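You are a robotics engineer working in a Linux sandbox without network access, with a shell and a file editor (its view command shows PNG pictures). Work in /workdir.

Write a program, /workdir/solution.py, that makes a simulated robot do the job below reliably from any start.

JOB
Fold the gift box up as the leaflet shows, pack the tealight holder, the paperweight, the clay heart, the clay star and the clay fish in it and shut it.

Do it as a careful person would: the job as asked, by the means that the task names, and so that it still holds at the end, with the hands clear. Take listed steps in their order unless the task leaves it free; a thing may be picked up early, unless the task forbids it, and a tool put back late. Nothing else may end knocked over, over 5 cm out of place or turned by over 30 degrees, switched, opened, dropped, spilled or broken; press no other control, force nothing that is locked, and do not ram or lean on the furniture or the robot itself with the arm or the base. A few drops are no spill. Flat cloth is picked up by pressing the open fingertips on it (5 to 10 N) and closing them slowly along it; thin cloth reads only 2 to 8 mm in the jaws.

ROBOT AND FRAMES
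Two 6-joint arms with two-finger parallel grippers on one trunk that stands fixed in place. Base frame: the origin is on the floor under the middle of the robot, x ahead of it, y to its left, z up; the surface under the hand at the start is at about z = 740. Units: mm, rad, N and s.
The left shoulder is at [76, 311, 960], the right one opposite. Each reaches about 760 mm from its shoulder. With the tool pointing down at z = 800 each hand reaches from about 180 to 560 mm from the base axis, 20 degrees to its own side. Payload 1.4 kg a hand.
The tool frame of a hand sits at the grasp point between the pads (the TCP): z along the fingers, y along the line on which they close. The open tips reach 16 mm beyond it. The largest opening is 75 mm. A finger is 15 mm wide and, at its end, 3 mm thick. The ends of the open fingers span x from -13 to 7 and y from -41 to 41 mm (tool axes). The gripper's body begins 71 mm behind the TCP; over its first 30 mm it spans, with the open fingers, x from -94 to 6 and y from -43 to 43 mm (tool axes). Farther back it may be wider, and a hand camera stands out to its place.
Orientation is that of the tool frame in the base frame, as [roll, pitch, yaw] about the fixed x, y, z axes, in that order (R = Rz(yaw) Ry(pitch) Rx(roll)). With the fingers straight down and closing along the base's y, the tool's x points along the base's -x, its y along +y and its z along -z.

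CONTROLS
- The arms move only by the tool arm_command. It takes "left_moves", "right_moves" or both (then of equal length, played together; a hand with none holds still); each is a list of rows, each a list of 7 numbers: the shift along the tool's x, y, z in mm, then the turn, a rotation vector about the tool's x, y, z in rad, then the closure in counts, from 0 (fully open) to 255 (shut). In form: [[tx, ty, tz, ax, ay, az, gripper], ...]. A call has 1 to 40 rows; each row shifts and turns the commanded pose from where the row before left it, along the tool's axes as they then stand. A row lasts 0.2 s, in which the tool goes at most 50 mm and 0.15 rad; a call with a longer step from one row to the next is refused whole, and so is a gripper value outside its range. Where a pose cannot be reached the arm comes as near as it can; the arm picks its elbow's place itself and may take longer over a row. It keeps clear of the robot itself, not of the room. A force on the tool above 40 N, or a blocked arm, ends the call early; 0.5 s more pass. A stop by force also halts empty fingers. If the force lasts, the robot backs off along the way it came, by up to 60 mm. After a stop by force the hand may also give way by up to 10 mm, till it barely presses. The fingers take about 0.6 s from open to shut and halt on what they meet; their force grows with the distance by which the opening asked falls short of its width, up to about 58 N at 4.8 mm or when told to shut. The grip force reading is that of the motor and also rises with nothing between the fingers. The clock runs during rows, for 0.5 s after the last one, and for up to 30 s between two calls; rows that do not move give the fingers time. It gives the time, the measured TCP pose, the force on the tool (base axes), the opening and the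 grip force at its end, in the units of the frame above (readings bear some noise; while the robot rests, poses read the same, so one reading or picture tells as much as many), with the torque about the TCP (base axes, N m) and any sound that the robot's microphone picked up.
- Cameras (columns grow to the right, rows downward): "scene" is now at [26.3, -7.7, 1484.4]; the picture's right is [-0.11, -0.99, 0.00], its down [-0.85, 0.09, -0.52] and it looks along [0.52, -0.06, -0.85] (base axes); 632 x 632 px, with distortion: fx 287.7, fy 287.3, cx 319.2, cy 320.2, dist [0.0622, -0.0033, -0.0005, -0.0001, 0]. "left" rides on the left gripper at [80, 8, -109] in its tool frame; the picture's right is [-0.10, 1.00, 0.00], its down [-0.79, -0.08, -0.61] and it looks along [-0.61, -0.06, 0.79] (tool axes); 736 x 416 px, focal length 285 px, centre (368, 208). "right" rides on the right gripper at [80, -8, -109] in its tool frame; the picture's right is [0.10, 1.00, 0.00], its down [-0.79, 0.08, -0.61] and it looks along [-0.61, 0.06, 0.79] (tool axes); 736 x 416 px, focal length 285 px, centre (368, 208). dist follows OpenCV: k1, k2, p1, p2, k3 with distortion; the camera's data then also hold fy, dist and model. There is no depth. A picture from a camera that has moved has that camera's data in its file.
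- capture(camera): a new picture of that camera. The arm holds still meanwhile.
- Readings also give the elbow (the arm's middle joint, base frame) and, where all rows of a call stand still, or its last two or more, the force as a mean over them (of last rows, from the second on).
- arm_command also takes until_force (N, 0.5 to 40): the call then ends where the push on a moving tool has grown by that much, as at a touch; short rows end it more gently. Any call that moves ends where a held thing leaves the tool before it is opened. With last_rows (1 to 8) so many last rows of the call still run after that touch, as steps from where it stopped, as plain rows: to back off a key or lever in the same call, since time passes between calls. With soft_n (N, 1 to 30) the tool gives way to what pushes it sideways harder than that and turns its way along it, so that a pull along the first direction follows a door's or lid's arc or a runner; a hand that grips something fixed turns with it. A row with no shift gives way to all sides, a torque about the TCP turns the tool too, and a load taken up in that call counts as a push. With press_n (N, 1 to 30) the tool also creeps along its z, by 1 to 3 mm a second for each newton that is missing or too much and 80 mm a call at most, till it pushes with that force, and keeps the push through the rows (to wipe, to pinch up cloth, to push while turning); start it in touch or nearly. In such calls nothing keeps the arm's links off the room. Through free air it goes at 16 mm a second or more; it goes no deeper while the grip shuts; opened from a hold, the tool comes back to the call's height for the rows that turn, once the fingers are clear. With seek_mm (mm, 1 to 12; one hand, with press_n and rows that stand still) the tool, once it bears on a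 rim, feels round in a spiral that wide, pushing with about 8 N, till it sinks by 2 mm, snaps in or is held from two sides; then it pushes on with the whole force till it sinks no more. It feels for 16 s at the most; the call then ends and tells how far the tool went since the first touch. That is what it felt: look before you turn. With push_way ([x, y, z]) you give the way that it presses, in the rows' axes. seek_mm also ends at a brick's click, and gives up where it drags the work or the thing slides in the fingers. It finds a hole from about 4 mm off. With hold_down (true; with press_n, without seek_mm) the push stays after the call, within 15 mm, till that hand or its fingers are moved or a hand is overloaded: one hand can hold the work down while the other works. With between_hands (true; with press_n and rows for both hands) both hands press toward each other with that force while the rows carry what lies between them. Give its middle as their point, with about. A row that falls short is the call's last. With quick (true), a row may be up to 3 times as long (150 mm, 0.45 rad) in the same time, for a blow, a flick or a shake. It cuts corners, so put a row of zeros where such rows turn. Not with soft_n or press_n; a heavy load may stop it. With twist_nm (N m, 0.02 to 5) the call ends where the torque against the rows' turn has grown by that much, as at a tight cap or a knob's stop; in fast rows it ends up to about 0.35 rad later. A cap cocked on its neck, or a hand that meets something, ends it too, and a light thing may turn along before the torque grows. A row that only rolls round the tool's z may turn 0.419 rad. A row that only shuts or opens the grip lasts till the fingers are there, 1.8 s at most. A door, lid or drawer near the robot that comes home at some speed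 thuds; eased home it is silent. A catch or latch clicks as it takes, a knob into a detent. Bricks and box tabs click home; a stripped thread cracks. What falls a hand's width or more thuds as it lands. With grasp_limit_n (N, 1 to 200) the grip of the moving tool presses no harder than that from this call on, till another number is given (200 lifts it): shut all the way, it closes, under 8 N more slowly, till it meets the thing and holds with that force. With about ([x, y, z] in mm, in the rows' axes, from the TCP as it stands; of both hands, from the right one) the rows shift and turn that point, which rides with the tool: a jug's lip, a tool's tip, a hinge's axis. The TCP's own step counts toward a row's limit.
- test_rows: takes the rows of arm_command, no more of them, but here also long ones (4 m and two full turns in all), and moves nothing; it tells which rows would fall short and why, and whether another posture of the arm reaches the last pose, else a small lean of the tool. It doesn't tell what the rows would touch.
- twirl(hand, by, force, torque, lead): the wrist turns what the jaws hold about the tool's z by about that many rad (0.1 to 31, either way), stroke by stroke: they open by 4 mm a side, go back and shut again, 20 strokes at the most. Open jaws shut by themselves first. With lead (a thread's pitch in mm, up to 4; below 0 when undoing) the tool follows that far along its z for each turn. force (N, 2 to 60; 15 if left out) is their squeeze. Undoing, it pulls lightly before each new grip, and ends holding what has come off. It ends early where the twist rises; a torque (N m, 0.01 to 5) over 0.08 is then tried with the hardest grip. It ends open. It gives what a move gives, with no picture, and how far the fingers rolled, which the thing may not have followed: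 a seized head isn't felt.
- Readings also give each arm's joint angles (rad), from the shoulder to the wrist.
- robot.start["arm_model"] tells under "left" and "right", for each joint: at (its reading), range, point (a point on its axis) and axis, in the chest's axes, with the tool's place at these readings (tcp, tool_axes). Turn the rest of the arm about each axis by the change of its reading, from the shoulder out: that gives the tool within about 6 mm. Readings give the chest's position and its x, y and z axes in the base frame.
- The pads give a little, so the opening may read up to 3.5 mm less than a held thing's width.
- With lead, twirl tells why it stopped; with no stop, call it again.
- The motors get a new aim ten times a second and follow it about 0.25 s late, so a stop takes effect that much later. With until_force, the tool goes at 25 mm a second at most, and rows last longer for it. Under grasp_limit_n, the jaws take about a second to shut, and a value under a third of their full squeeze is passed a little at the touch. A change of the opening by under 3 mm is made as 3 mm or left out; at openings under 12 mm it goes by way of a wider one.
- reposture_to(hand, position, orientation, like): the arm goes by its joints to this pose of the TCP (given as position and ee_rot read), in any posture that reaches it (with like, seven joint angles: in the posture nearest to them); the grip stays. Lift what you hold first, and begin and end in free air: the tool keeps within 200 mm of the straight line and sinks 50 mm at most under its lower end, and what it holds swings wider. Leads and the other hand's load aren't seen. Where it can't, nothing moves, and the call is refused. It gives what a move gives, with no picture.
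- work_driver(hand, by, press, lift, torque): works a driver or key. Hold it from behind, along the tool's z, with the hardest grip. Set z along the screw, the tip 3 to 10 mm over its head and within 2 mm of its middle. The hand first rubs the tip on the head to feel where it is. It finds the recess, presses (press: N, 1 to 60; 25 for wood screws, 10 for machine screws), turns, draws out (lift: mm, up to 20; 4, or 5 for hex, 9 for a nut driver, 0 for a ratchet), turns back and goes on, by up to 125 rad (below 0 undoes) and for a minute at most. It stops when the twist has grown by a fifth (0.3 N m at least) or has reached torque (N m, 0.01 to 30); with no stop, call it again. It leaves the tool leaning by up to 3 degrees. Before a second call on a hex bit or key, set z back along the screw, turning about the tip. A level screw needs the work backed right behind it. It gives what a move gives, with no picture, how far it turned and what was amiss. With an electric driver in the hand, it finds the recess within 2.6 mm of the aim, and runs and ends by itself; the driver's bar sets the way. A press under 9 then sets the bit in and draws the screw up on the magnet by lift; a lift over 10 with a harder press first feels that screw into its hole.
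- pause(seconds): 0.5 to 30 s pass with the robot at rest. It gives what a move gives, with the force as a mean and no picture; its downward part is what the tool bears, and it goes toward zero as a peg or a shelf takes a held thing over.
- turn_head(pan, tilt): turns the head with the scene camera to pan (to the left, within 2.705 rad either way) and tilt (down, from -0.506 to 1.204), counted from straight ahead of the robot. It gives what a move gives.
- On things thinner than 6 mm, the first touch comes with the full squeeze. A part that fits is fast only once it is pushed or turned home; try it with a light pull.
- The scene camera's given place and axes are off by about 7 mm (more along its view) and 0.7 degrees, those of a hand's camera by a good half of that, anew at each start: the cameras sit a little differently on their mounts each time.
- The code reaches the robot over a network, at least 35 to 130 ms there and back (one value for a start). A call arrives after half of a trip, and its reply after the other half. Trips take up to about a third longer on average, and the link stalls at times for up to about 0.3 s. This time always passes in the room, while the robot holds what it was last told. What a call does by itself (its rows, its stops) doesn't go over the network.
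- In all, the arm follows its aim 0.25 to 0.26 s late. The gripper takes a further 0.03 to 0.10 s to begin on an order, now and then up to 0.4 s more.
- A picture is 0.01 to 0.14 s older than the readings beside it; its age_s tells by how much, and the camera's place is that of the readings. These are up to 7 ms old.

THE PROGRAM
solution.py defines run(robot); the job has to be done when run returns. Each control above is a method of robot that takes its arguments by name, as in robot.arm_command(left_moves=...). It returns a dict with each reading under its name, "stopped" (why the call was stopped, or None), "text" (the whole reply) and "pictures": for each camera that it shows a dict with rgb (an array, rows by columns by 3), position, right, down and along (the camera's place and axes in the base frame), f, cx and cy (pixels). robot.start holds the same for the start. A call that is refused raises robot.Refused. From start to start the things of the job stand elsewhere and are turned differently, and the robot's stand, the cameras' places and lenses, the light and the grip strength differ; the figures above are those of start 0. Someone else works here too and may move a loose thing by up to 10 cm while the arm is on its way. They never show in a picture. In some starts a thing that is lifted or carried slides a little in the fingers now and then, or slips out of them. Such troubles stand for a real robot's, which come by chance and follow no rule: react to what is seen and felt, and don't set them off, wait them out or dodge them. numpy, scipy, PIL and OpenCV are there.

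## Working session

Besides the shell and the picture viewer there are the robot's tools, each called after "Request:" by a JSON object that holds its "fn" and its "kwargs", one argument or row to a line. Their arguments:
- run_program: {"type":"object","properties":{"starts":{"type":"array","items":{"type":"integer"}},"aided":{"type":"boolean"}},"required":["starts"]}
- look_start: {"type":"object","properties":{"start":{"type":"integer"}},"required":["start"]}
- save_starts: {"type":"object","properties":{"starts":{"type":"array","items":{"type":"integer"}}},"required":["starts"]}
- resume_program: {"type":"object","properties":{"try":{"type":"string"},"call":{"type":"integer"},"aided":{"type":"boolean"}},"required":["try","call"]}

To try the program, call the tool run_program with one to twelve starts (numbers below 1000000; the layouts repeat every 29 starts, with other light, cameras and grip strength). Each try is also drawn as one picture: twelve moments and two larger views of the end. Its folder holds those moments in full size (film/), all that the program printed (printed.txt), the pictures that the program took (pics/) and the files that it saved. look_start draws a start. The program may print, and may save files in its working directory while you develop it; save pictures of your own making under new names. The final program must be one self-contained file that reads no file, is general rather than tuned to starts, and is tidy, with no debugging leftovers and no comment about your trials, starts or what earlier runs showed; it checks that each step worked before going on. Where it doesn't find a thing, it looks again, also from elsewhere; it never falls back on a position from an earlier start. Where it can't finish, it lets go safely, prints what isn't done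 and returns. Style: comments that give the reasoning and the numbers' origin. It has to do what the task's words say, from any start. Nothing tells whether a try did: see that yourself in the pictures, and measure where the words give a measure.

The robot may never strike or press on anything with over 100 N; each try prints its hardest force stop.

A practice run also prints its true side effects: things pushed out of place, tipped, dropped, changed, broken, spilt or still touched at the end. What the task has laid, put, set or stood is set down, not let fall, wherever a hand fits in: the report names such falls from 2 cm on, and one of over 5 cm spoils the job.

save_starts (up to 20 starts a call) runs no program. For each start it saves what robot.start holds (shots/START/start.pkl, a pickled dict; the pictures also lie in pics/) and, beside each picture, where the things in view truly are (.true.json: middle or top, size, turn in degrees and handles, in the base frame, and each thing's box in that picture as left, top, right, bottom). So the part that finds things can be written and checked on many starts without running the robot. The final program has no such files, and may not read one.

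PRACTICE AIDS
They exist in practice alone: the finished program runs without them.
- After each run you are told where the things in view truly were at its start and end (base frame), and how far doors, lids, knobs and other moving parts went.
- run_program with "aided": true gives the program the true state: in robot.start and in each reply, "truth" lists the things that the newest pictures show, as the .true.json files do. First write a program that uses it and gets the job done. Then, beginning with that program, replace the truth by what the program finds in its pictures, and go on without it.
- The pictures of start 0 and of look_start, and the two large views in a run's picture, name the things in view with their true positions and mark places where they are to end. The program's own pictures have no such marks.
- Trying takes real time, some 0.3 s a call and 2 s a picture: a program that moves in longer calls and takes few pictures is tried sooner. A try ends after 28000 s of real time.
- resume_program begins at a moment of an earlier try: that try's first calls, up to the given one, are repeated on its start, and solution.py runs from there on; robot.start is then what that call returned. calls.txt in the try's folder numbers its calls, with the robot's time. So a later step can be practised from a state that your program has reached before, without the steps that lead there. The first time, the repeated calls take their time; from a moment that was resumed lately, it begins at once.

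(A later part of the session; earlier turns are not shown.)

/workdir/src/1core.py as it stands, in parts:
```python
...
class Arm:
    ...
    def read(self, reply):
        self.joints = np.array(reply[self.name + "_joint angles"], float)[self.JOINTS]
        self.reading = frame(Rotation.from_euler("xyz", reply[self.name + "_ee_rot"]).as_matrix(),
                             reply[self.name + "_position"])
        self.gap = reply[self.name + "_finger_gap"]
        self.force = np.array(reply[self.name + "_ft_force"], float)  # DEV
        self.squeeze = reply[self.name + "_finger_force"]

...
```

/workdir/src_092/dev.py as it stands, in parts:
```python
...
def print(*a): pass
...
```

```bash
cd /workdir; cat src/1core.py
```

```text
"""Folds the gift box up as its leaflet shows, packs the five items in it and shuts it.

The arms' readings are off by degrees, so each arm first looks at the flat blank from ten sides and fits
its own errors. The arms are soft and have no force sensor, so a push is made by aiming the joints beyond
the place that the hand is to keep. One hand holds the card down while the other folds; after each fold
and each item the hands go aside, and the scene camera checks the step, which is repeated if need be.

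Units are mm, N and, but for joints and turn vectors, degrees. "Near" and "far" are as the robot sees the box.
"""
import re
from collections import namedtuple
from functools import partial
from itertools import product

import cv2
import numpy as np
from scipy.ndimage import maximum_filter1d
from scipy.optimize import least_squares
from scipy.spatial.distance import cdist
from scipy.spatial.transform import Rotation

TABLE = 740.0
HANDS = ("left", "right")
UP = np.array([0, 0, 1.0])
inv, norm = np.linalg.inv, np.linalg.norm


class Trouble(Exception):
    """A step cannot be done or did not go as planned."""


# ---------------------------------------------------------------- geometry

def turn(vector):
    return Rotation.from_rotvec(np.asarray(vector, float)).as_matrix()


def turn_of(matrix):
    return Rotation.from_matrix(matrix[:3, :3]).as_rotvec()


def about(axis, degrees):
    return turn(np.radians(degrees) * np.eye(3)["xyz".index(axis)])


def frame(axes=np.eye(3), origin=(0, 0, 0)):
    pose = np.eye(4)
    pose[:3, :3] = axes
    pose[:3, 3] = origin
    return pose


def small(x):
    return frame(turn(x[3:6]), x[:3])


def carry(pose, points):
    return np.asarray(points, float) @ pose[:3, :3].T + pose[:3, 3]


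def unit(vector):
    vector = np.asarray(vector, float)
    return vector / norm(vector, axis=-1, keepdims=True)


def on_table(x, y, yaw):
    return frame(turn([0, 0, yaw]), [x, y, TABLE])


def yaw_of(pose):
    return np.arctan2(pose[1, 0], pose[0, 0])


def between(a, b, share):
    return frame(a[:3, :3] @ turn(share * turn_of(a[:3, :3].T @ b[:3, :3])),
                 a[:3, 3] + share * (b[:3, 3] - a[:3, 3]))


def stance(facing, lean_x=0.0, lean_y=0.0):
    """Tool axes with the fingers down and the tool's x toward the azimuth `facing`;
    the wrist then leans toward +x and +y by the given degrees."""
    return about("y", lean_x) @ about("x", -lean_y) @ about("z", facing) @ np.diag([1.0, -1.0, -1.0])


# -------------------------------------------------------------------- arms

# The fingertip as the hand cameras show it (tool axes): 11 mm wide, 2.7 mm thick.
TIP_FRONT, TIP_BACK, TIP_Z, TIP_THICK = 6.5, -4.8, 14.8, 2.7
TIP = np.array([1, 0, TIP_Z])
OPEN = 75.0
SHELF_X, SHELF_Z = 157, 915      # the upper front edge of the shelf that the arms stand on


def hand_balls(opening):
    """Balls (x, y, z, radius; tool axes) that cover a hand, measured in the other hand's pictures."""
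    finger = np.array([(1, 1.5, 9, 6), (-3, 3, -4, 10), (-9, 6, -22, 16), (-10, 14, -44, 18), (-38, 14, -47, 17),
                       (-8, 16, -62, 18), (-41, 16, -62, 18), (-74, 16, -62, 18)]) + [0, opening / 2, 0, 0]
    body = [(x, y, -76, 21) for x in (-76, -44, -12) for y in (-25, 25)] \
        + [(-44, 0, z, 34) for z in (-105, -135, -165, -195)] \
        + [(x, 0, -122, 9) for x in (5, 25, 45, 65)] + [(87, 0, -121, 23)]
    return np.vstack([finger, finger * [1, -1, 1, 1], body])


def apart(a, b):
    """The least distance between two sets of balls."""
    return (cdist(a[:, :3], b[:, :3]) - a[:, 3:] - b[:, 3]).min(initial=999)


# One row's aim: the tool's true pose, the opening, and the push (N, and N mm about the TCP).
Aim = namedtuple("Aim", "pose opening push", defaults=(None, np.zeros(6)))


class Arm:
    """One arm: the maker's kinematics, and corrections fitted to the hand camera's pictures."""

    JOINTS = [0, 1, 3, 4, 5, 6]      # the third reading belongs to no joint
    # Expected size of each correction: joint zeros, base shift and turn, camera
    # shift and turn, sag per N m of gravity, and play.
    SPREAD = np.r_[.02, .015, .015, .06, .04, .05, [12] * 3, [.012] * 3, [3] * 3, [.005] * 3,
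                   .0001, .0006, .0006, .0015, .0015, .0001, [.001] * 6]
    STIFFNESS = np.array([80, 80, 80, 10, 10, 10.])      # N m a rad, from pressing on the table
    USUAL = np.r_[[0] * 18, 0, .0004, .0004, .0036, .0022, 0, 0, 0, 0, .002, .002, 0]

    def __init__(self, start, name):
        self.name = name
        self.side = 1 if name == "left" else -1
        model = start["arm_model"][name]
        chest = frame(np.array(start["chest axes"]).T, start["chest position"])
        self.at, self.limits, points, axes = (np.array(model[key], float)[self.JOINTS]
                                              for key in ("at", "range", "point", "axis"))
        self.limits[2, 0] = .42      # with a straighter elbow the arm lags by centimetres and seconds
        self.points, self.axes = carry(chest, points), unit(axes) @ chest[:3, :3].T
        self.tool = chest @ frame(turn(turn_of(np.array(model["tool_axes"]).T)), model["tcp"])
        s = self.side
        self.given_mount = frame(turn(turn_of(np.array([[-.0975 * s, -.787, -.6092],
                                                        [.9952, -.0771 * s, -.0596 * s],
                                                        [0, -.6121, .7907]]))), [80.15, 7.8 * s, -109.3])
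        self.fix = self.USUAL.copy()
        self.read(start)
        self.settle()
        self.opening = self.gap

    def read(self, reply):
        self.joints = np.array(reply[self.name + "_joint angles"], float)[self.JOINTS]
        self.reading = frame(Rotation.from_euler("xyz", reply[self.name + "_ee_rot"]).as_matrix(),
                             reply[self.name + "_position"])
        self.gap = reply[self.name + "_finger_gap"]
        self.force = np.array(reply[self.name + "_ft_force"], float)  # DEV
        self.squeeze = reply[self.name + "_finger_force"]

    def settle(self, push=np.zeros(6)):
        """Takes the arm's aim to be where it is, with that push."""
        self.push = push
        self.aim, self.aim_joints = self.pose, self.joints
        self.command = self.chain(self.wound(self.joints, push))[0] @ inv(self.chain(self.joints)[0]) @ self.reading

    def chain(self, joints):
        """The tool's pose by the maker's model, with each joint's place and axis."""
        pose, points, axes = np.eye(4), [], []
        for point, axis, r in zip(self.points, self.axes, turn(self.axes * (joints - self.at)[:, None])):
            points.append(pose[:3, :3] @ point + pose[:3, 3])
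            axes.append(pose[:3, :3] @ axis)
            pose = pose @ frame(r, point - r @ point)
        return pose @ self.tool, np.array(points), np.array(axes)

    def gravity(self, joints, push=np.zeros(6)):
        """The load on each joint (N m): gravity, from rough link masses, less the tool's push."""
        tool, p, axes = self.chain(joints)
        centres = np.array([p[0], (p[1] + p[2]) / 2, (p[2] + p[3]) / 2, p[4], p[5], (p[5] + tool[:3, 3]) / 2])
        weights = np.triu(np.tile(9.81e-3 * np.array([0, 1.4, 1.0, .45, .4, .7]), (6, 1)))
        levers = weights @ centres - weights.sum(1)[:, None] * p
        return levers[:, 0] * axes[:, 1] - levers[:, 1] * axes[:, 0] \
            - (np.cross(axes, tool[:3, 3] - p) @ push[:3] + axes @ push[3:]) / 1000

    def bend(self, joints, fix, torque=None):
        torque = self.gravity(joints) if torque is None else torque
        return fix[:6] + fix[18:24] * torque + fix[24:30] * np.tanh(torque / .1)

    def seat(self, fix):
        return frame(origin=self.points[0]) @ small(fix[6:12]) @ frame(origin=-self.points[0])

    def true_pose(self, joints, fix=None, torque=None):
        fix = self.fix if fix is None else fix
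        return self.seat(fix) @ self.chain(joints + self.bend(joints, fix, torque))[0]

    @property
    def pose(self):
        """Where the tool truly is. The pose reading is finer than the joint readings."""
        return self.true_pose(self.joints, torque=self.gravity(self.joints, self.push)) \
            @ inv(self.chain(self.joints)[0]) @ self.reading

    @property
    def mount(self):
        return self.given_mount @ small(self.fix[12:18])

    def solve(self, goal, seed=None, push=np.zeros(6)):
        """Joint readings at which the tool truly is at goal, and by how many mm they miss it."""
        joints = np.array([0, .8, 1.3, .8, 1.57, 0]) if seed is None else seed.copy()
        goal = inv(self.seat(self.fix)) @ goal
        for step in range(50):
            if step < 3 or step % 4 == 0:
                bend = self.bend(joints, self.fix, self.gravity(joints, push))
            tool, points, axes = self.chain(joints + bend)
            miss = np.r_[goal[:3, 3] - tool[:3, 3], 200 * turn_of(goal[:3, :3] @ tool[:3, :3].T)]
            if norm(miss) < .03:
                break
            slope = np.vstack([np.cross(axes, tool[:3, 3] - points).T, 200 * axes.T])
            change = np.linalg.solve(slope.T @ slope + (10 + miss @ miss / 2) * np.eye(6), slope.T @ miss)
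            joints = np.clip(joints + change, *self.limits.T)
        return joints, norm(miss)

    def wound(self, joints, push):
        """The joints' aims at which the soft arm gives that push."""
        tool, points, axes = self.chain(joints)
        return joints + (np.cross(axes, tool[:3, 3] - points) @ push[:3] + axes @ push[3:]) / 1000 / self.STIFFNESS

    def lasting(self, aim, joints=None):
        """The Aim with as much of its push as a call may end on. An arm that ends more than
        50 mm, and 3.3 mm for each newton, off its command counts as blocked."""
        if not aim.push.any():
            return aim
        joints = self.solve(aim.pose, joints, aim.push)[0]
        lead = norm((self.chain(self.wound(joints, aim.push))[0] - self.chain(joints)[0])[:3, 3])
        return aim._replace(push=aim.push * 40 / max(40, lead - 3.2 * norm(aim.push[:3])))

    def make_up(self, extra, aim, most, plane):
        """The further push (N), at most `most`, that makes up what the fingertips miss of an aim.
        Both count only in a plane, given as the matrix that projects onto it."""
        tool, points, axes = self.chain(self.joints)
        levers = np.cross(axes, carry(tool, TIP) - points) @ plane
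        give = levers.T @ (levers / (1000 * self.STIFFNESS[:, None]))      # mm a newton
        extra = extra + .8 * np.linalg.solve(give + np.eye(3), plane @ self.miss(aim))
        return extra * min(1, most / (norm(extra) + 1e-9))

    def miss(self, aim):
        return carry(aim.pose, TIP) - carry(self.pose, TIP)

    def balls(self, joints, opening, push=None):
        """Balls that cover the hand, the wrist and the forearm. With a push, they lie where the robot
        reckons the arm to be when it keeps its arms apart: by the maker's model, at the joints' aims."""
        fix = self.fix if push is None else 0 * self.fix
        tool, p, _ = self.chain(joints + self.bend(joints, fix) if push is None else self.wound(joints, push))
        hand = hand_balls(opening)
        arm = [p[2] + s * (p[3] - p[2]) for s in np.linspace(0, 1, 7)] + [p[4], (p[3] + p[4]) / 2]
        centres = carry(self.seat(fix), np.vstack([carry(tool, hand[:, :3]), arm]))
        return np.c_[centres, np.r_[hand[:, 3], [50] * 9]]

    def off_front(self, joints):
        """The robot keeps even an open hand off its own front."""
        hand = hand_balls(OPEN)
        x, _, z = carry(self.chain(joints)[0], hand[:, :3]).T - hand[:, 3]
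        return np.maximum(x - SHELF_X, z - SHELF_Z).min()

    def room(self, joints):
        """By how many mm a posture keeps off the joints' limits, a stretched elbow and the robot's front."""
        limits = np.minimum(joints - self.limits[:, 0], self.limits[:, 1] - joints) * [100, 100, 45, 100, 100, 100]
        return min(*limits, self.off_front(joints))


def pushing(aim, extra):
    """The Aim with a further push at the fingertips."""
    return aim._replace(push=aim.push + np.r_[extra, np.cross(aim.pose[:3, :3] @ TIP, extra)])


def closure(opening):
    return float(np.clip(255 * (1 - opening / OPEN), 0, 255))


class Rig:
    """Moves the hands through true poses and keeps the readings."""

    def __init__(self, robot):
        self.robot = robot
        self.arms = {name: Arm(robot.start, name) for name in HANDS}
        self.left, self.right = self.arms["left"], self.arms["right"]
        self.reply = robot.start
        self.unsure = set()      # the arms whose command a stop has changed
        self.clicked = False

    def other(self, arm):
        return self.left if arm is self.right else self.right

    def take(self, reply):
        self.reply = reply
        self.clicked |= bool(re.search("heard:.*click", reply["text"]))
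        for arm in self.arms.values():
            arm.read(reply)
        odd = [l for l in reply["text"].split("\n") if not l.startswith(("time", "left_", "right_", "chest", "head", "left joints", "right joints", "stops so", "stopped in"))]  # DEV
        for a in self.arms.values():  # DEV
            if reply["stopped"] or norm((a.command - a.reading)[:3, 3]) > 47 + 3.3 * norm(a.push[:3]): log("  lead", a.name, round(norm((a.command - a.reading)[:3, 3])), a.push[:3], a.force)  # DEV
        if odd or reply["stopped"]: log("  !!", reply["time"], reply["stopped"], odd)  # DEV

    def rows(self, aims):
        """The rows that take each arm to its Aim. The robot allows 50 mm and 0.15 rad a row."""
        goals, rows = {}, []
        for arm, aim in aims.items():
            arm.aim, arm.opening, arm.push = aim
            if (miss := arm.solve(arm.aim, arm.aim_joints, arm.push)[1]) > 1: log("  !! miss", arm.name, round(miss, 1), arm.aim_joints.round(2))  # DEV
            arm.aim_joints = arm.solve(arm.aim, arm.aim_joints, arm.push)[0]
            goals[arm] = arm.chain(arm.wound(arm.aim_joints, arm.push))[0]
        near = apart(*[a.balls(a.aim_joints, a.opening) for a in self.arms.values()]); self.nearest = min(near, getattr(self, "nearest", 999))  # DEV
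        ways = [inv(arm.command) @ goal for arm, goal in goals.items()]
        for left in range(int(max(max(norm(way[:3, 3]) / 49, norm(turn_of(way)) / .148) for way in ways)) + 1, 0, -1):
            rows.append({})
            for arm, goal in goals.items():
                way = inv(arm.command) @ goal
                row = np.r_[way[:3, 3], turn_of(way)] / left
                arm.command = arm.command @ small(row)
                rows[-1][arm.name + "_moves"] = [*row.tolist(), closure(arm.opening)]
        return rows

    def play(self, tracks, carrying=False, **options):
        """Runs lists of Aims together, one list an arm."""
        steps = [{arm: track[min(index, len(track) - 1)] for arm, track in tracks.items()}
                 for index in range(max(map(len, tracks.values())))]
        rows = [(index, row) for index, aims in enumerate(steps) for row in self.rows(aims)]
        for first in range(0, len(rows), 40):
            part = [row for _, row in rows[first:first + 40]]
            self.take(self.robot.arm_command(**{key: [row[key] for row in part] for key in part[0]}, **options))
            stopped = self.reply["stopped"] or ""
            if not stopped and "out of reach" not in self.reply["text"]:
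                continue
            row = re.search(r"row (\d+)", stopped or self.reply["text"].split("out of reach")[1])
            index = rows[min(first + int(row.group(1) if row else 1), len(rows)) - 1][0]
            wanted = {arm: Aim(arm.aim, arm.opening, arm.push) for arm in self.arms.values()} | steps[index]
            # A stop makes both hands' commands the measured poses; a row that falls short keeps its push.
            for arm in self.arms.values() if stopped else tracks:
                arm.settle(wanted[arm].push * (not stopped))
                self.unsure.add(arm)
            if carrying or "left the tool" not in stopped:
                raise Trouble(stopped or "a pose was out of reach")
            # Card that yields between the jaws counts as a lost load, so the pushes are built up again.
            self.play({arm: self.track(arm, aim, 9) for arm, aim in wanted.items()}, **options)
            return self.play({arm: [aims[arm] for aims in steps[index:]] for arm in tracks}, **options)

    @staticmethod
    def track(arm, goals, step=25.0):
        """Rows of at most `step` mm, and a third as many newtons, from the arm's aim through Aims."""
        rows, last = [], Aim(arm.aim, arm.opening, arm.push)
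        goals = goals if isinstance(goals, list) else [goals]
        for goal in goals[:-1] + [arm.lasting(goals[-1])]:
            goal = goal._replace(opening=last.opening) if goal.opening is None else goal
            way = inv(last.pose) @ goal.pose
            count = int(np.ceil(max(.5, norm(way[:3, 3]) / step, norm(goal.push[:3] - last.push[:3]) / (step / 3),
                                    norm(turn_of(way)) / min(.13, step / 100))))
            rows += [Aim(between(last.pose, goal.pose, s), goal.opening, last.push + s * (goal.push - last.push))
                     for s in np.arange(1, count + 1) / count]
            last = goal
        return rows

    def move(self, arm, goals, step=25.0, **options):
        self.play({arm: self.track(arm, goals, step)}, **options)

    def steer(self, arm, aims, most, crease, step=8):
        """Goes through pushing Aims. The card never resists quite as foreseen, so what the fingertips
        miss across the crease is made up by a further push of at most `most` N."""
        extra, across = np.zeros(3), np.eye(3) - np.outer(crease, crease)
        for aim in aims:
            for _ in range(3):
                self.move(arm, pushing(aim, extra), step)
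                note(self, "steer", arm, aim, extra)  # DEV
                spent, extra = norm(extra) > most - .1, arm.make_up(extra, aim, most, across)
                if spent or norm(across @ arm.miss(aim)) < 6:
                    break

    def wait(self, seconds):
        self.take(self.robot.pause(seconds=seconds))

    def picture(self, camera):
        """A hand swings on after a move, more than the readings show; its picture is taken once it is still."""
        for _ in range(6) if camera in self.arms else ():
            before = self.arms[camera].reading
            self.wait(.5)
            if norm((self.arms[camera].reading - before)[:3, 3]) < 1:
                break
        reply = self.robot.capture(camera=camera)
        keep(self, camera, reply)  # DEV
        return reply["pictures"][camera]
```

```bash
cd /workdir; python - <<'E'
import glob,re
for d in sorted(glob.glob('runs/09[256]_*')):
    L=open(d+'/out.txt').read().split('\n')
    step=None; out=[]
    for l in L:
        m=re.match(r'== (\d+)',l)
        if m: step=int(m[1])
        if step==12 and (l.startswith(' look') or l.startswith('TROUBLE')): out.append(l[:170])
    print(d, out[0] if out else None, len(out))
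E
```

```text
runs/092_start333  look 874 box [391.   11.1] 0.4 err [ 0.  -1.3] 0.4 fit 0.000 fw=4(7.4)  3
runs/092_start348  look 906 box [363.7   8.4] -1.4 err [-0.4  0.6] -0.4 fit 0.000 fw=9(8.5)  2
runs/092_start350  look 872 box [390.1  22.3] -1.3 err [-0.4  0.3] -0.3 fit 0.000 fw=8(9.5)  2
runs/092_start352  look 984 box [390.6  11.4] -1.2 err [ 1.6 -1.3] 0.8 fit 0.000 fw=8(9.2)  2
runs/092_start356 None 0
runs/092_start358  look 815 box [386.8  17.1] -0.8 err [ 0.7 -0.3] 0.2 fit 0.000 fw=9(8.5)  2
runs/092_start361  look 1045 box [373.8  16. ] -0.1 err [-0.4 -0.2] -0.1 fit 0.000 fw=6(7.6)  2
runs/092_start367  look 785 box [378.1  16.2] 0.9 err [-1.1  0.5] -0.1 fit 0.000 fw=8(8.4)  2
runs/092_start368  look 822 box [383.6   8.4] -1.4 err [-0.2 -0.2] 0.6 fit 0.000 fw=8(9.3)  5
runs/092_start372  look 941 box [370.4  11.5] -0.8 err [-0.2  0.6] 0.2 fit 0.000 fw=7(9.1)  2
runs/092_start375  look 966 box [401.8  11.8] -2.2 err [ 0.3 -0.5] -0.2 fit 0.000 fw=7(7.8)  2
runs/092_start392  look 1006 box [370.4  13.4] 0.2 err [-1.  -0.5] 0.2 fit 0.000 fw=8(8.8)  2
runs/095_start356  look 861 box [390.6  17.2] -1.0 err [-0.1 -0.3] -0.0 fit 0.000 fw=6(8.7)  2
runs/095_start407  look 806 box [369.7  10.7] -1.3 err [-0.6  1.4] -0.3 fit 0.000 fw=8(9.1)  2
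runs/095_start409  look 955 box [373.9  11.6] 0.7 err [-0.2 -0.9] -0.3 fit 0.000 fw=8(9.4)  2
runs/095_start411  look 779 box [375.3  11. ] -1.3 err [ 0.1 -0.3] -0.3 fit 0.000 fw=6(8.8)  2
runs/095_start412  look 822 box [368.3  14.9] -0.9 err [-1.   0.3] 0.1 fit 0.000 fw=9(9.2)  2
runs/095_start413  look 838 box [380.9  12.7] 1.0 err [ 0.  -0.7] 0.0 fit 0.000 fw=7(9.2)  2
runs/095_start415  look 836 box [392.6  11. ] -1.6 err [-0.2  0.7] -0.6 fit 0.000 fw=8(8.8)  2
runs/095_start418  look 823 box [381.   12.6] -0.0 err [ 0.1 -0.2] -0.0 fit 0.000 fw=7(8.9)  2
runs/095_start421  look 868 box [379.9  12.6] -0.1 err [-1.3 -0.5] -0.1 fit 0.000 fw=9(8.9)  2
runs/095_start422  look 896 box [360.2  17.7] 0.9 err [0.4 0.3] -0.1 fit 0.000 fw=8(7.4)  2
runs/095_start428  look 781 box [385.3  12.6] 1.3 err [-0.2 -0.7] -0.7 fit 0.000 fw=9(9.1)  2
runs/095_start431  look 901 box [383.1  15.8] 0.1 err [-1.8 -0.4] 0.1 fit 0.000 fw=8(7.8)  2
runs/096_start428  look 791 box [384.9   9.9] 0.9 err [ 0.4 -0.6] -0.1 fit 0.000 fw=9(9.1)  2
runs/096_start439  look 1071 box [373.6 -18.1] -0.7 err [-1.1  0.2] -0.7 fit 0.000 fw=8(9.4)  2
runs/096_start446  look 976 box [399.9  15. ] 0.5 err [-0.4  0.1] 0.5 fit 0.000 fw=7(8.8)  2
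runs/096_start449  look 941 box [407.2  14.6] -0.7 err [ 0.5 -0.7] 0.3 fit 0.000 fw=5(7.4)  3
runs/096_start452  look 824 box [379.3  22. ] -0.4 err [ 0.3 -0.1] -0.4 fit 0.000 fw=9(9.1)  2
runs/096_start453  look 999 box [397.2  19.2] -0.2 err [-1.1 -0.1] -0.2 fit 0.000 fw=7(9.1)  5
runs/096_start455  look 873 box [386.4  11.1] -1.7 err [-0.  -1.2] 0.3 fit 0.000 fw=7(8.7)  2
runs/096_start456  look 998 box [388.8  18.5] 1.3 err [-0.2 -0.3] 0.3 fit 0.000 fw=5(7.3)  3
runs/096_start458  look 815 box [382.3  10.6] 1.1 err [-0.4  0.3] 0.1 fit 0.000 fw=8(9.0)  2
runs/096_start461  look 841 box [375.4  13.7] -0.2 err [-1.2  0.3] -0.2 fit 0.000 fw=7(8.8)  2
runs/096_start462  look 946 box [411.4  10.5] -2.1 err [ 0.1 -0. ] -0.1 fit 0.000 fw=5(8.7)  3
runs/096_start463  look 885 box [380.3  17. ] -1.2 err [-0.9  0.3] -0.2 fit 0.000 fw=7(9.1)  2
```

```bash
cd /workdir; cat src/3station.py src/7main.py
```

```text
# ------------------------------------------------- moving about and looking

def tip_of(axes, toward, opening):
    """The lowest corner (tool axes) of the fingertip that lies toward that direction."""
    x = np.interp(axes[2, 0], [-.05, .05], [TIP_FRONT, TIP_BACK])
    return np.array([x, np.sign(axes[:, 1] @ toward) * opening / 2, TIP_Z])


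def raised(aim, height):
    return Aim(frame(origin=height * UP) @ aim.pose, aim.opening)


def as_balls(points, radius):
    return np.c_[points, np.full(len(points), radius)]


# One way to do a step: the mm that it has to spare, how well it is liked, the arm, and its lists of Aims.
Plan = namedtuple("Plan", "margin score arm parts")


class Station(Rig):
    """Knows where the table, the box and the items are, and takes the hands among them."""

    def __init__(self, robot):
        super().__init__(robot)
        self.box, self.table, self.scene_camera = np.eye(4), None, None
        self.angles, self.misfit = dict.fromkeys(PANELS, 0.0), 0.0
        self.items, self.casts, self.tries = {}, {}, dict.fromkeys(ITEMS, 0)
        self.parked, self.fallen = set(), set()

    def put(self, axes, place, opening=0.0, toward=(0, 0, 0), force=(0, 0, 0)):
        """The Aim that has one fingertip at a place, pushing with a force (all in the box frame)."""
        tip, turned = axes @ tip_of(axes, np.array(toward, float), opening), self.box[:3, :3]
        return Aim(self.box @ frame(axes, place - tip), opening, np.r_[turned @ force, turned @ np.cross(tip, force)])

    def card_balls(self, folds={}):
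        points = rims(self.angles | folds)
        return as_balls(carry(self.box, points[points[:, 2] > 8]), 2)

    def margin(self, arm, aims):
        """The mm by which Aims keep clear of the arm's limits, of the robot's front and of the leaflet."""
        least, joints = np.inf, None
        for aim in aims:
            joints, miss = arm.solve(aim.pose, joints, aim.push)
            if miss > .5:
                return -10 - miss
            least = min(least, arm.room(joints), arm.room(arm.wound(joints, aim.push)),
                        self.table.off_leaflet(arm.balls(joints, aim.opening)))
        return least

    def rate(self, arm, parts, dislike=0.0):
        """A Plan from lists of Aims. More than 20 mm to spare is no better than 20."""
        margin = self.margin(arm, [aim for part in parts for aim in part[:-1:3] + part[-1:]])
        return Plan(margin, min(margin, 20) - dislike, arm, parts)

    def swept(self, arm, aims, commanded=False):
        """Balls that cover the arm at all the Aims, or where its commands then are."""
        balls, joints = [], None
        for aim in aims:
            joints = arm.solve(aim.pose, joints)[0]
            balls.append(arm.balls(joints, aim.opening, aim.push if commanded else None))
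        return np.vstack(balls or np.zeros((1, 0, 4)))

    def route(self, arm, goal, loaded=False):
        """Rows to an Aim by way of the joints, which never meet a limit so. The shoulder lifts the hand
        and its load over the items (20 mm high) and over the card that stands."""
        self.parked.discard(arm)
        first, last, card = arm.aim_joints, arm.solve(goal.pose)[0], self.card_balls()
        path = np.linspace(first, last, int(np.abs(last - first).max() / .08) + 2)
        load = np.array([(x, y, 8) for x in (-22, 22) for y in (-18, 18)] if loaded else np.zeros((0, 3)))

        def lifted(joints, lift):
            return np.clip(joints + [0, -lift, 0, lift, 0, 0], *(arm.limits + [.03, -.03]).T)

        def clear(joints):
            balls = np.vstack([arm.balls(joints, max(goal.opening, arm.opening)),
                               as_balls(carry(arm.true_pose(joints), load), 9)])
            return (balls[:, 2] - balls[:, 3]).min() > TABLE + 28 and apart(balls, card) > 15

        def in_reach(joints):
            """Draws the hand back from the leaflet, or takes it out from the robot's front, by the elbow."""
            for _ in range(12):
                at_leaflet = self.table is not None and self.table.off_leaflet(arm.balls(joints, OPEN)) < 8
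                way = int(at_leaflet) - int(arm.off_front(joints) < 2.5)
                if way == 0:
                    break
                joints = np.clip(joints + way * np.array([0, -.03, .05, -.02, 0, 0]), *(arm.limits + [.03, -.03]).T)
            return joints

        path = [first] + [in_reach(joints) for joints in path[1:-1]] + [last]
        lifts = maximum_filter1d([next((lift for lift in np.arange(0, .7, .025) if clear(lifted(joints, lift))), .7)
                                  for joints in path], 5)
        poses = [arm.true_pose(lifted(joints, lift)) for joints, lift in zip(path, lifts)]
        return self.track(arm, [Aim(poses[0])] + [Aim(pose, goal.opening) for pose in poses[1:] + [goal.pose]],
                          25 if loaded else 35)

    def travel(self, arm, goal, loaded=False):
        """Takes a hand through free air to an Aim."""
        self.play({arm: self.route(arm, goal, loaded)}, carrying=loaded)
        note(self, "hover", arm, goal)  # DEV

    def travel_together(self, goals, **options):
        """Takes the hands to their Aims. Where their ways come close, one sets off later."""
        routes = {arm: self.route(arm, goal) for arm, goal in goals.items()}
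        if len(routes) == 2:
            first, second = ([self.swept(arm, [aim]) for aim in route] for arm, route in routes.items())
            room, rows = np.array([[apart(a, b) for b in second] for a in first]), np.arange(-60, 60)
            delay = max(range(-len(second), len(first)), key=lambda delay: -abs(delay) / 4 + min(
                25, room[np.clip(rows, 0, len(first) - 1), np.clip(rows - delay, 0, len(second) - 1)].min()))
            routes = {arm: route[:1] * wait + route for (arm, route), wait in zip(routes.items(), (-delay, delay))}
        self.play(routes, **options)

    @staticmethod
    def rest(arm):
        """Up and out to the side, clear of the box and of the scene camera's view."""
        return frame(stance(180 + 30 * arm.side), [290, 500 * arm.side, TABLE + 200])

    def park(self, *arms):
        arms = [arm for arm in arms or self.arms.values() if arm not in self.parked]
        if arms:
            self.travel_together({arm: Aim(self.rest(arm), arm.opening) for arm in arms}, grasp_limit_n=200)
            self.parked.update(arms)

    def let_go(self, arm):
        """Eases a push off, then lifts the hand from where it has got to."""
        above = max(0, arm.pose[2, 3] - arm.aim[2, 3])
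        self.move(arm, [raised(Aim(arm.aim), above + height) for height in (4, 34)], 14)

    def back_out(self, arm):
        """Eases a push off, opens jaws that hold something, and draws the hand back and up."""
        gripping = arm.squeeze > 2 and arm.opening > 0 or 1 < arm.gap > arm.opening + 1
        here = Aim(arm.pose, min(OPEN, arm.gap + 16) if gripping else arm.opening)
        back = Aim(here.pose @ frame(origin=[0, 0, -12]), here.opening)
        self.move(arm, [here] * 4 + [back, raised(back, 45)], 12)
        arm.settle()

    def retreat(self):
        """After a trouble the hands go to rest; the one that holds the box down lets go last.
        Where they are in each other's way, they take turns."""
        arms = sorted(set(self.arms.values()) - self.parked, key=lambda arm: (norm(arm.push[:3]), arm.name))
        self.unsure.update(arms)
        for step in [partial(self.back_out, arm) for arm in arms] \
                + [partial(self.park, *arms) for arms in ((), [self.right], [self.left], [self.right])]:
            try:
                step()
            except Trouble as trouble:
                print(f"While the hands backed out: {trouble}")

    def regain(self):
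        """Rows only tell changes, so an arm that a stop has left unsure is given its resting pose anew."""
        for arm in sorted(self.unsure, key=lambda arm: arm.name):
            joints = arm.solve(self.rest(arm))[0]
            pose = arm.chain(joints)[0]
            try:
                self.take(self.robot.reposture_to(
                    hand=arm.name, position=pose[:3, 3].tolist(), like=np.insert(joints, 2, 0).tolist(),
                    orientation=Rotation.from_matrix(pose[:3, :3]).as_euler("xyz").tolist()))
            except self.robot.Refused as refusal:
                print(f"The {arm.name} hand cannot go to rest: {refusal}")
                continue
            arm.command, arm.aim, arm.aim_joints, arm.push = pose, self.rest(arm), joints, np.zeros(6)
            self.parked.add(arm)
            self.unsure.remove(arm)

    def safely(self, action):
        """Whether an action went without trouble. If not, the hands are back at rest."""
        try:
            action()
            return True
        except Trouble as trouble:
            print(f"Trouble: {trouble}")
            log("TROUBLE", trouble)  # DEV
            self.retreat()
            self.regain()
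            return False

    def survey(self):
        """Finds the flat blank. The head then stays as it is, so the scene camera's pose stays known."""
        self.safely(self.park)
        for pan, tilt in ((0, 1.0), (0, .85), (.25, 1.0), (-.25, 1.0)):
            self.take(self.robot.turn_head(pan=pan, tilt=tilt))
            view = balanced(self.picture("scene"))
            found = find_blank(view)
            if found:
                self.box, self.scene_camera = found
                self.casts["scene"] = np.median(table_tints(view, inv(self.box) @ self.scene_camera), 0)
                view = View(view.picture, self.scene_camera, self.casts["scene"])
                self.table = Table(view, self.box)
                self.spot_items(view)
                return
        raise Trouble("the flat blank is not in sight")

    def view(self, arm=None):
        """A new picture from a hand's camera, or from the scene camera."""
        name, camera = (arm.name, arm.pose @ arm.mount) if arm else ("scene", self.scene_camera)
        return View(self.picture(name), camera, self.casts[name])

    def on_floor(self, point):
        return np.all(np.abs(carry(inv(self.box), point)[:2]) < [SIDE_X, WALL_Y])

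    def find(self, view, name, near=None):
        """An item on the table or on the box's floor; with `near`, within 130 mm of that place."""
        def allowed(middle):
            return self.table.inside(middle) > -15 and self.table.off_leaflet(as_balls([middle], 0)) > -15 \
                and (near is None or norm((middle - near)[:2]) < 130)

        item = find_item(view, name, allowed)
        x, y, _ = carry(inv(self.box), item.middle) if item else (999, 0, 0)
        return find_item(view, name, allowed, TABLE + CARD) if abs(x) < SIDE_X and LID_END < y < WALL_Y else item

    def spot_items(self, view):
        self.items = {name: item for name in ITEMS if (item := self.find(view, name))}

    def look(self, guesses=({},)):
        """Parks the hands and finds the box, the folds that the guesses name, and the items."""
        self.park()
        view = self.view()
        for _ in range(3):
            before, tracker = self.box, Tracker(view, self.box, self.table)
            self.box, angles = tracker.fit(self.box, self.angles, guesses)
            if norm((self.box - before)[:3, 3]) < 30:
                break
        self.angles, self.misfit = angles, tracker.misfit(self.box, angles)
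        self.spot_items(view)
        seen(self, list(guesses[0]), self.misfit)  # DEV

    def box_moved(self):
        """Someone may have moved the box while the hands were on their way."""
        misfit = Tracker(self.view(), self.box, self.table).misfit(self.box, self.angles)
        if misfit > .02: log("   misfit", round(misfit, 3))  # DEV
        return misfit > .07

    def check_box(self):
        if self.box_moved():
            raise Trouble("the box is no longer where it was")

    def viewpoints(self, arm):
        """Postures over the blank that differ as much as they can, in the order of a short tour."""
        s, postures = arm.side, []
        for facing in np.arange(180 - 120, 180 + 121, 30):
            for lean_x, lean_y in ((0, 0), (-25, 0), (0, 30 * s), (-20, 38 * s), (10, 15 * s), (-10, -15 * s)):
                for target, height in (((-30, 60 * s - 40), 110), ((30, 130 * s - 70), 90),
                                       ((20, -30), 140), ((-60, -110 * s - 30), 100)):
                    axes = self.box[:3, :3] @ stance(facing, lean_x, lean_y)
                    # The target lies a little beyond the fingertips in the picture.
                    sight, camera = axes @ [-.42, 0, .91], axes @ arm.given_mount[:3, 3]
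                    spot = carry(self.box, [*target, 0])
                    pose = frame(axes, spot + sight * (height + camera[2]) / sight[2] - camera)
                    if sight[2] < -.6 and self.margin(arm, [Aim(pose, OPEN)]) > 22:
                        postures.append(arm.solve(pose)[0])
        joints = np.array(postures) * [2, 2, 1.5, 1.5, 2, .8]
        chosen = [int(norm(joints - joints.mean(0), axis=1).argmin())]
        while len(chosen) < 10:
            chosen.append(int(norm(joints[:, None] - joints[chosen], axis=2).min(1).argmax()))
        tour = [chosen.pop(0)]
        while chosen:
            tour.append(chosen.pop(int(norm(joints[chosen] - joints[tour[-1]], axis=1).argmin())))
        return [postures[i] for i in tour]

    def tour(self, arm):
        """The readings are off by degrees, but the blank's outline tells the hand camera's true pose.
        Returns how many pictures agree with the corrections fitted to them."""
        sightings, views, tints = [], [], []
        for posture in self.viewpoints(arm):
            if not self.safely(partial(self.travel, arm, Aim(arm.true_pose(posture), OPEN))):
                continue
            view = balanced(self.picture(arm.name))
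            guess = inv(self.box) @ arm.pose @ arm.mount
            camera, weight, count, scatter = search_outline(view, guess, 4.5 if sightings else 9)
            log(arm.name, count, round(scatter, 2), (camera[:3, 3] - guess[:3, 3]).round(1))  # DEV
            views.append(view)
            if count >= 70 and scatter < .35:
                sightings.append(Sighting(arm, self.box @ camera, weight))
                tints.extend(table_tints(view, camera))
                self.casts[arm.name] = np.median(tints, 0)
                fit_arm(arm, sightings)
        if not sightings:
            return 0
        misses = fit_arm(arm, sightings, views[0], finger_edges(views, arm.given_mount, OPEN))
        log(misses.round(1), np.degrees(arm.fix[:6]).round(1), arm.fix[6:9].round(1), arm.fix[12:15].round(1))  # DEV
        return np.sum(misses < 3)

    def calibrate(self, arm):
        """A tour counts only if the blank has stayed where it was all the while."""
        for enough in (6, 5, 4):
            agreeing, before = self.tour(arm), self.box
            self.safely(self.park)
            self.regain()
            self.look()
            if agreeing >= enough and np.abs(carry(inv(before) @ self.box, OUTLINE) - OUTLINE).max() < 6:
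                self.box = before
                return
        raise Trouble(f"the {arm.name} hand's camera does not make out the blank")


def run(robot):
    job = Job(robot)
    steps = job.steps()
    for index, (name, step) in enumerate(steps):
        try:
            step()
        except Exception as trouble:      # whatever the cause, the hands have to let go
            job.retreat()
            print(f"Gave up: {trouble}. Not done: " + "; ".join(name for name, _ in steps[index:]) + ".")
            return
    print("The box is folded, packed and shut.")
```

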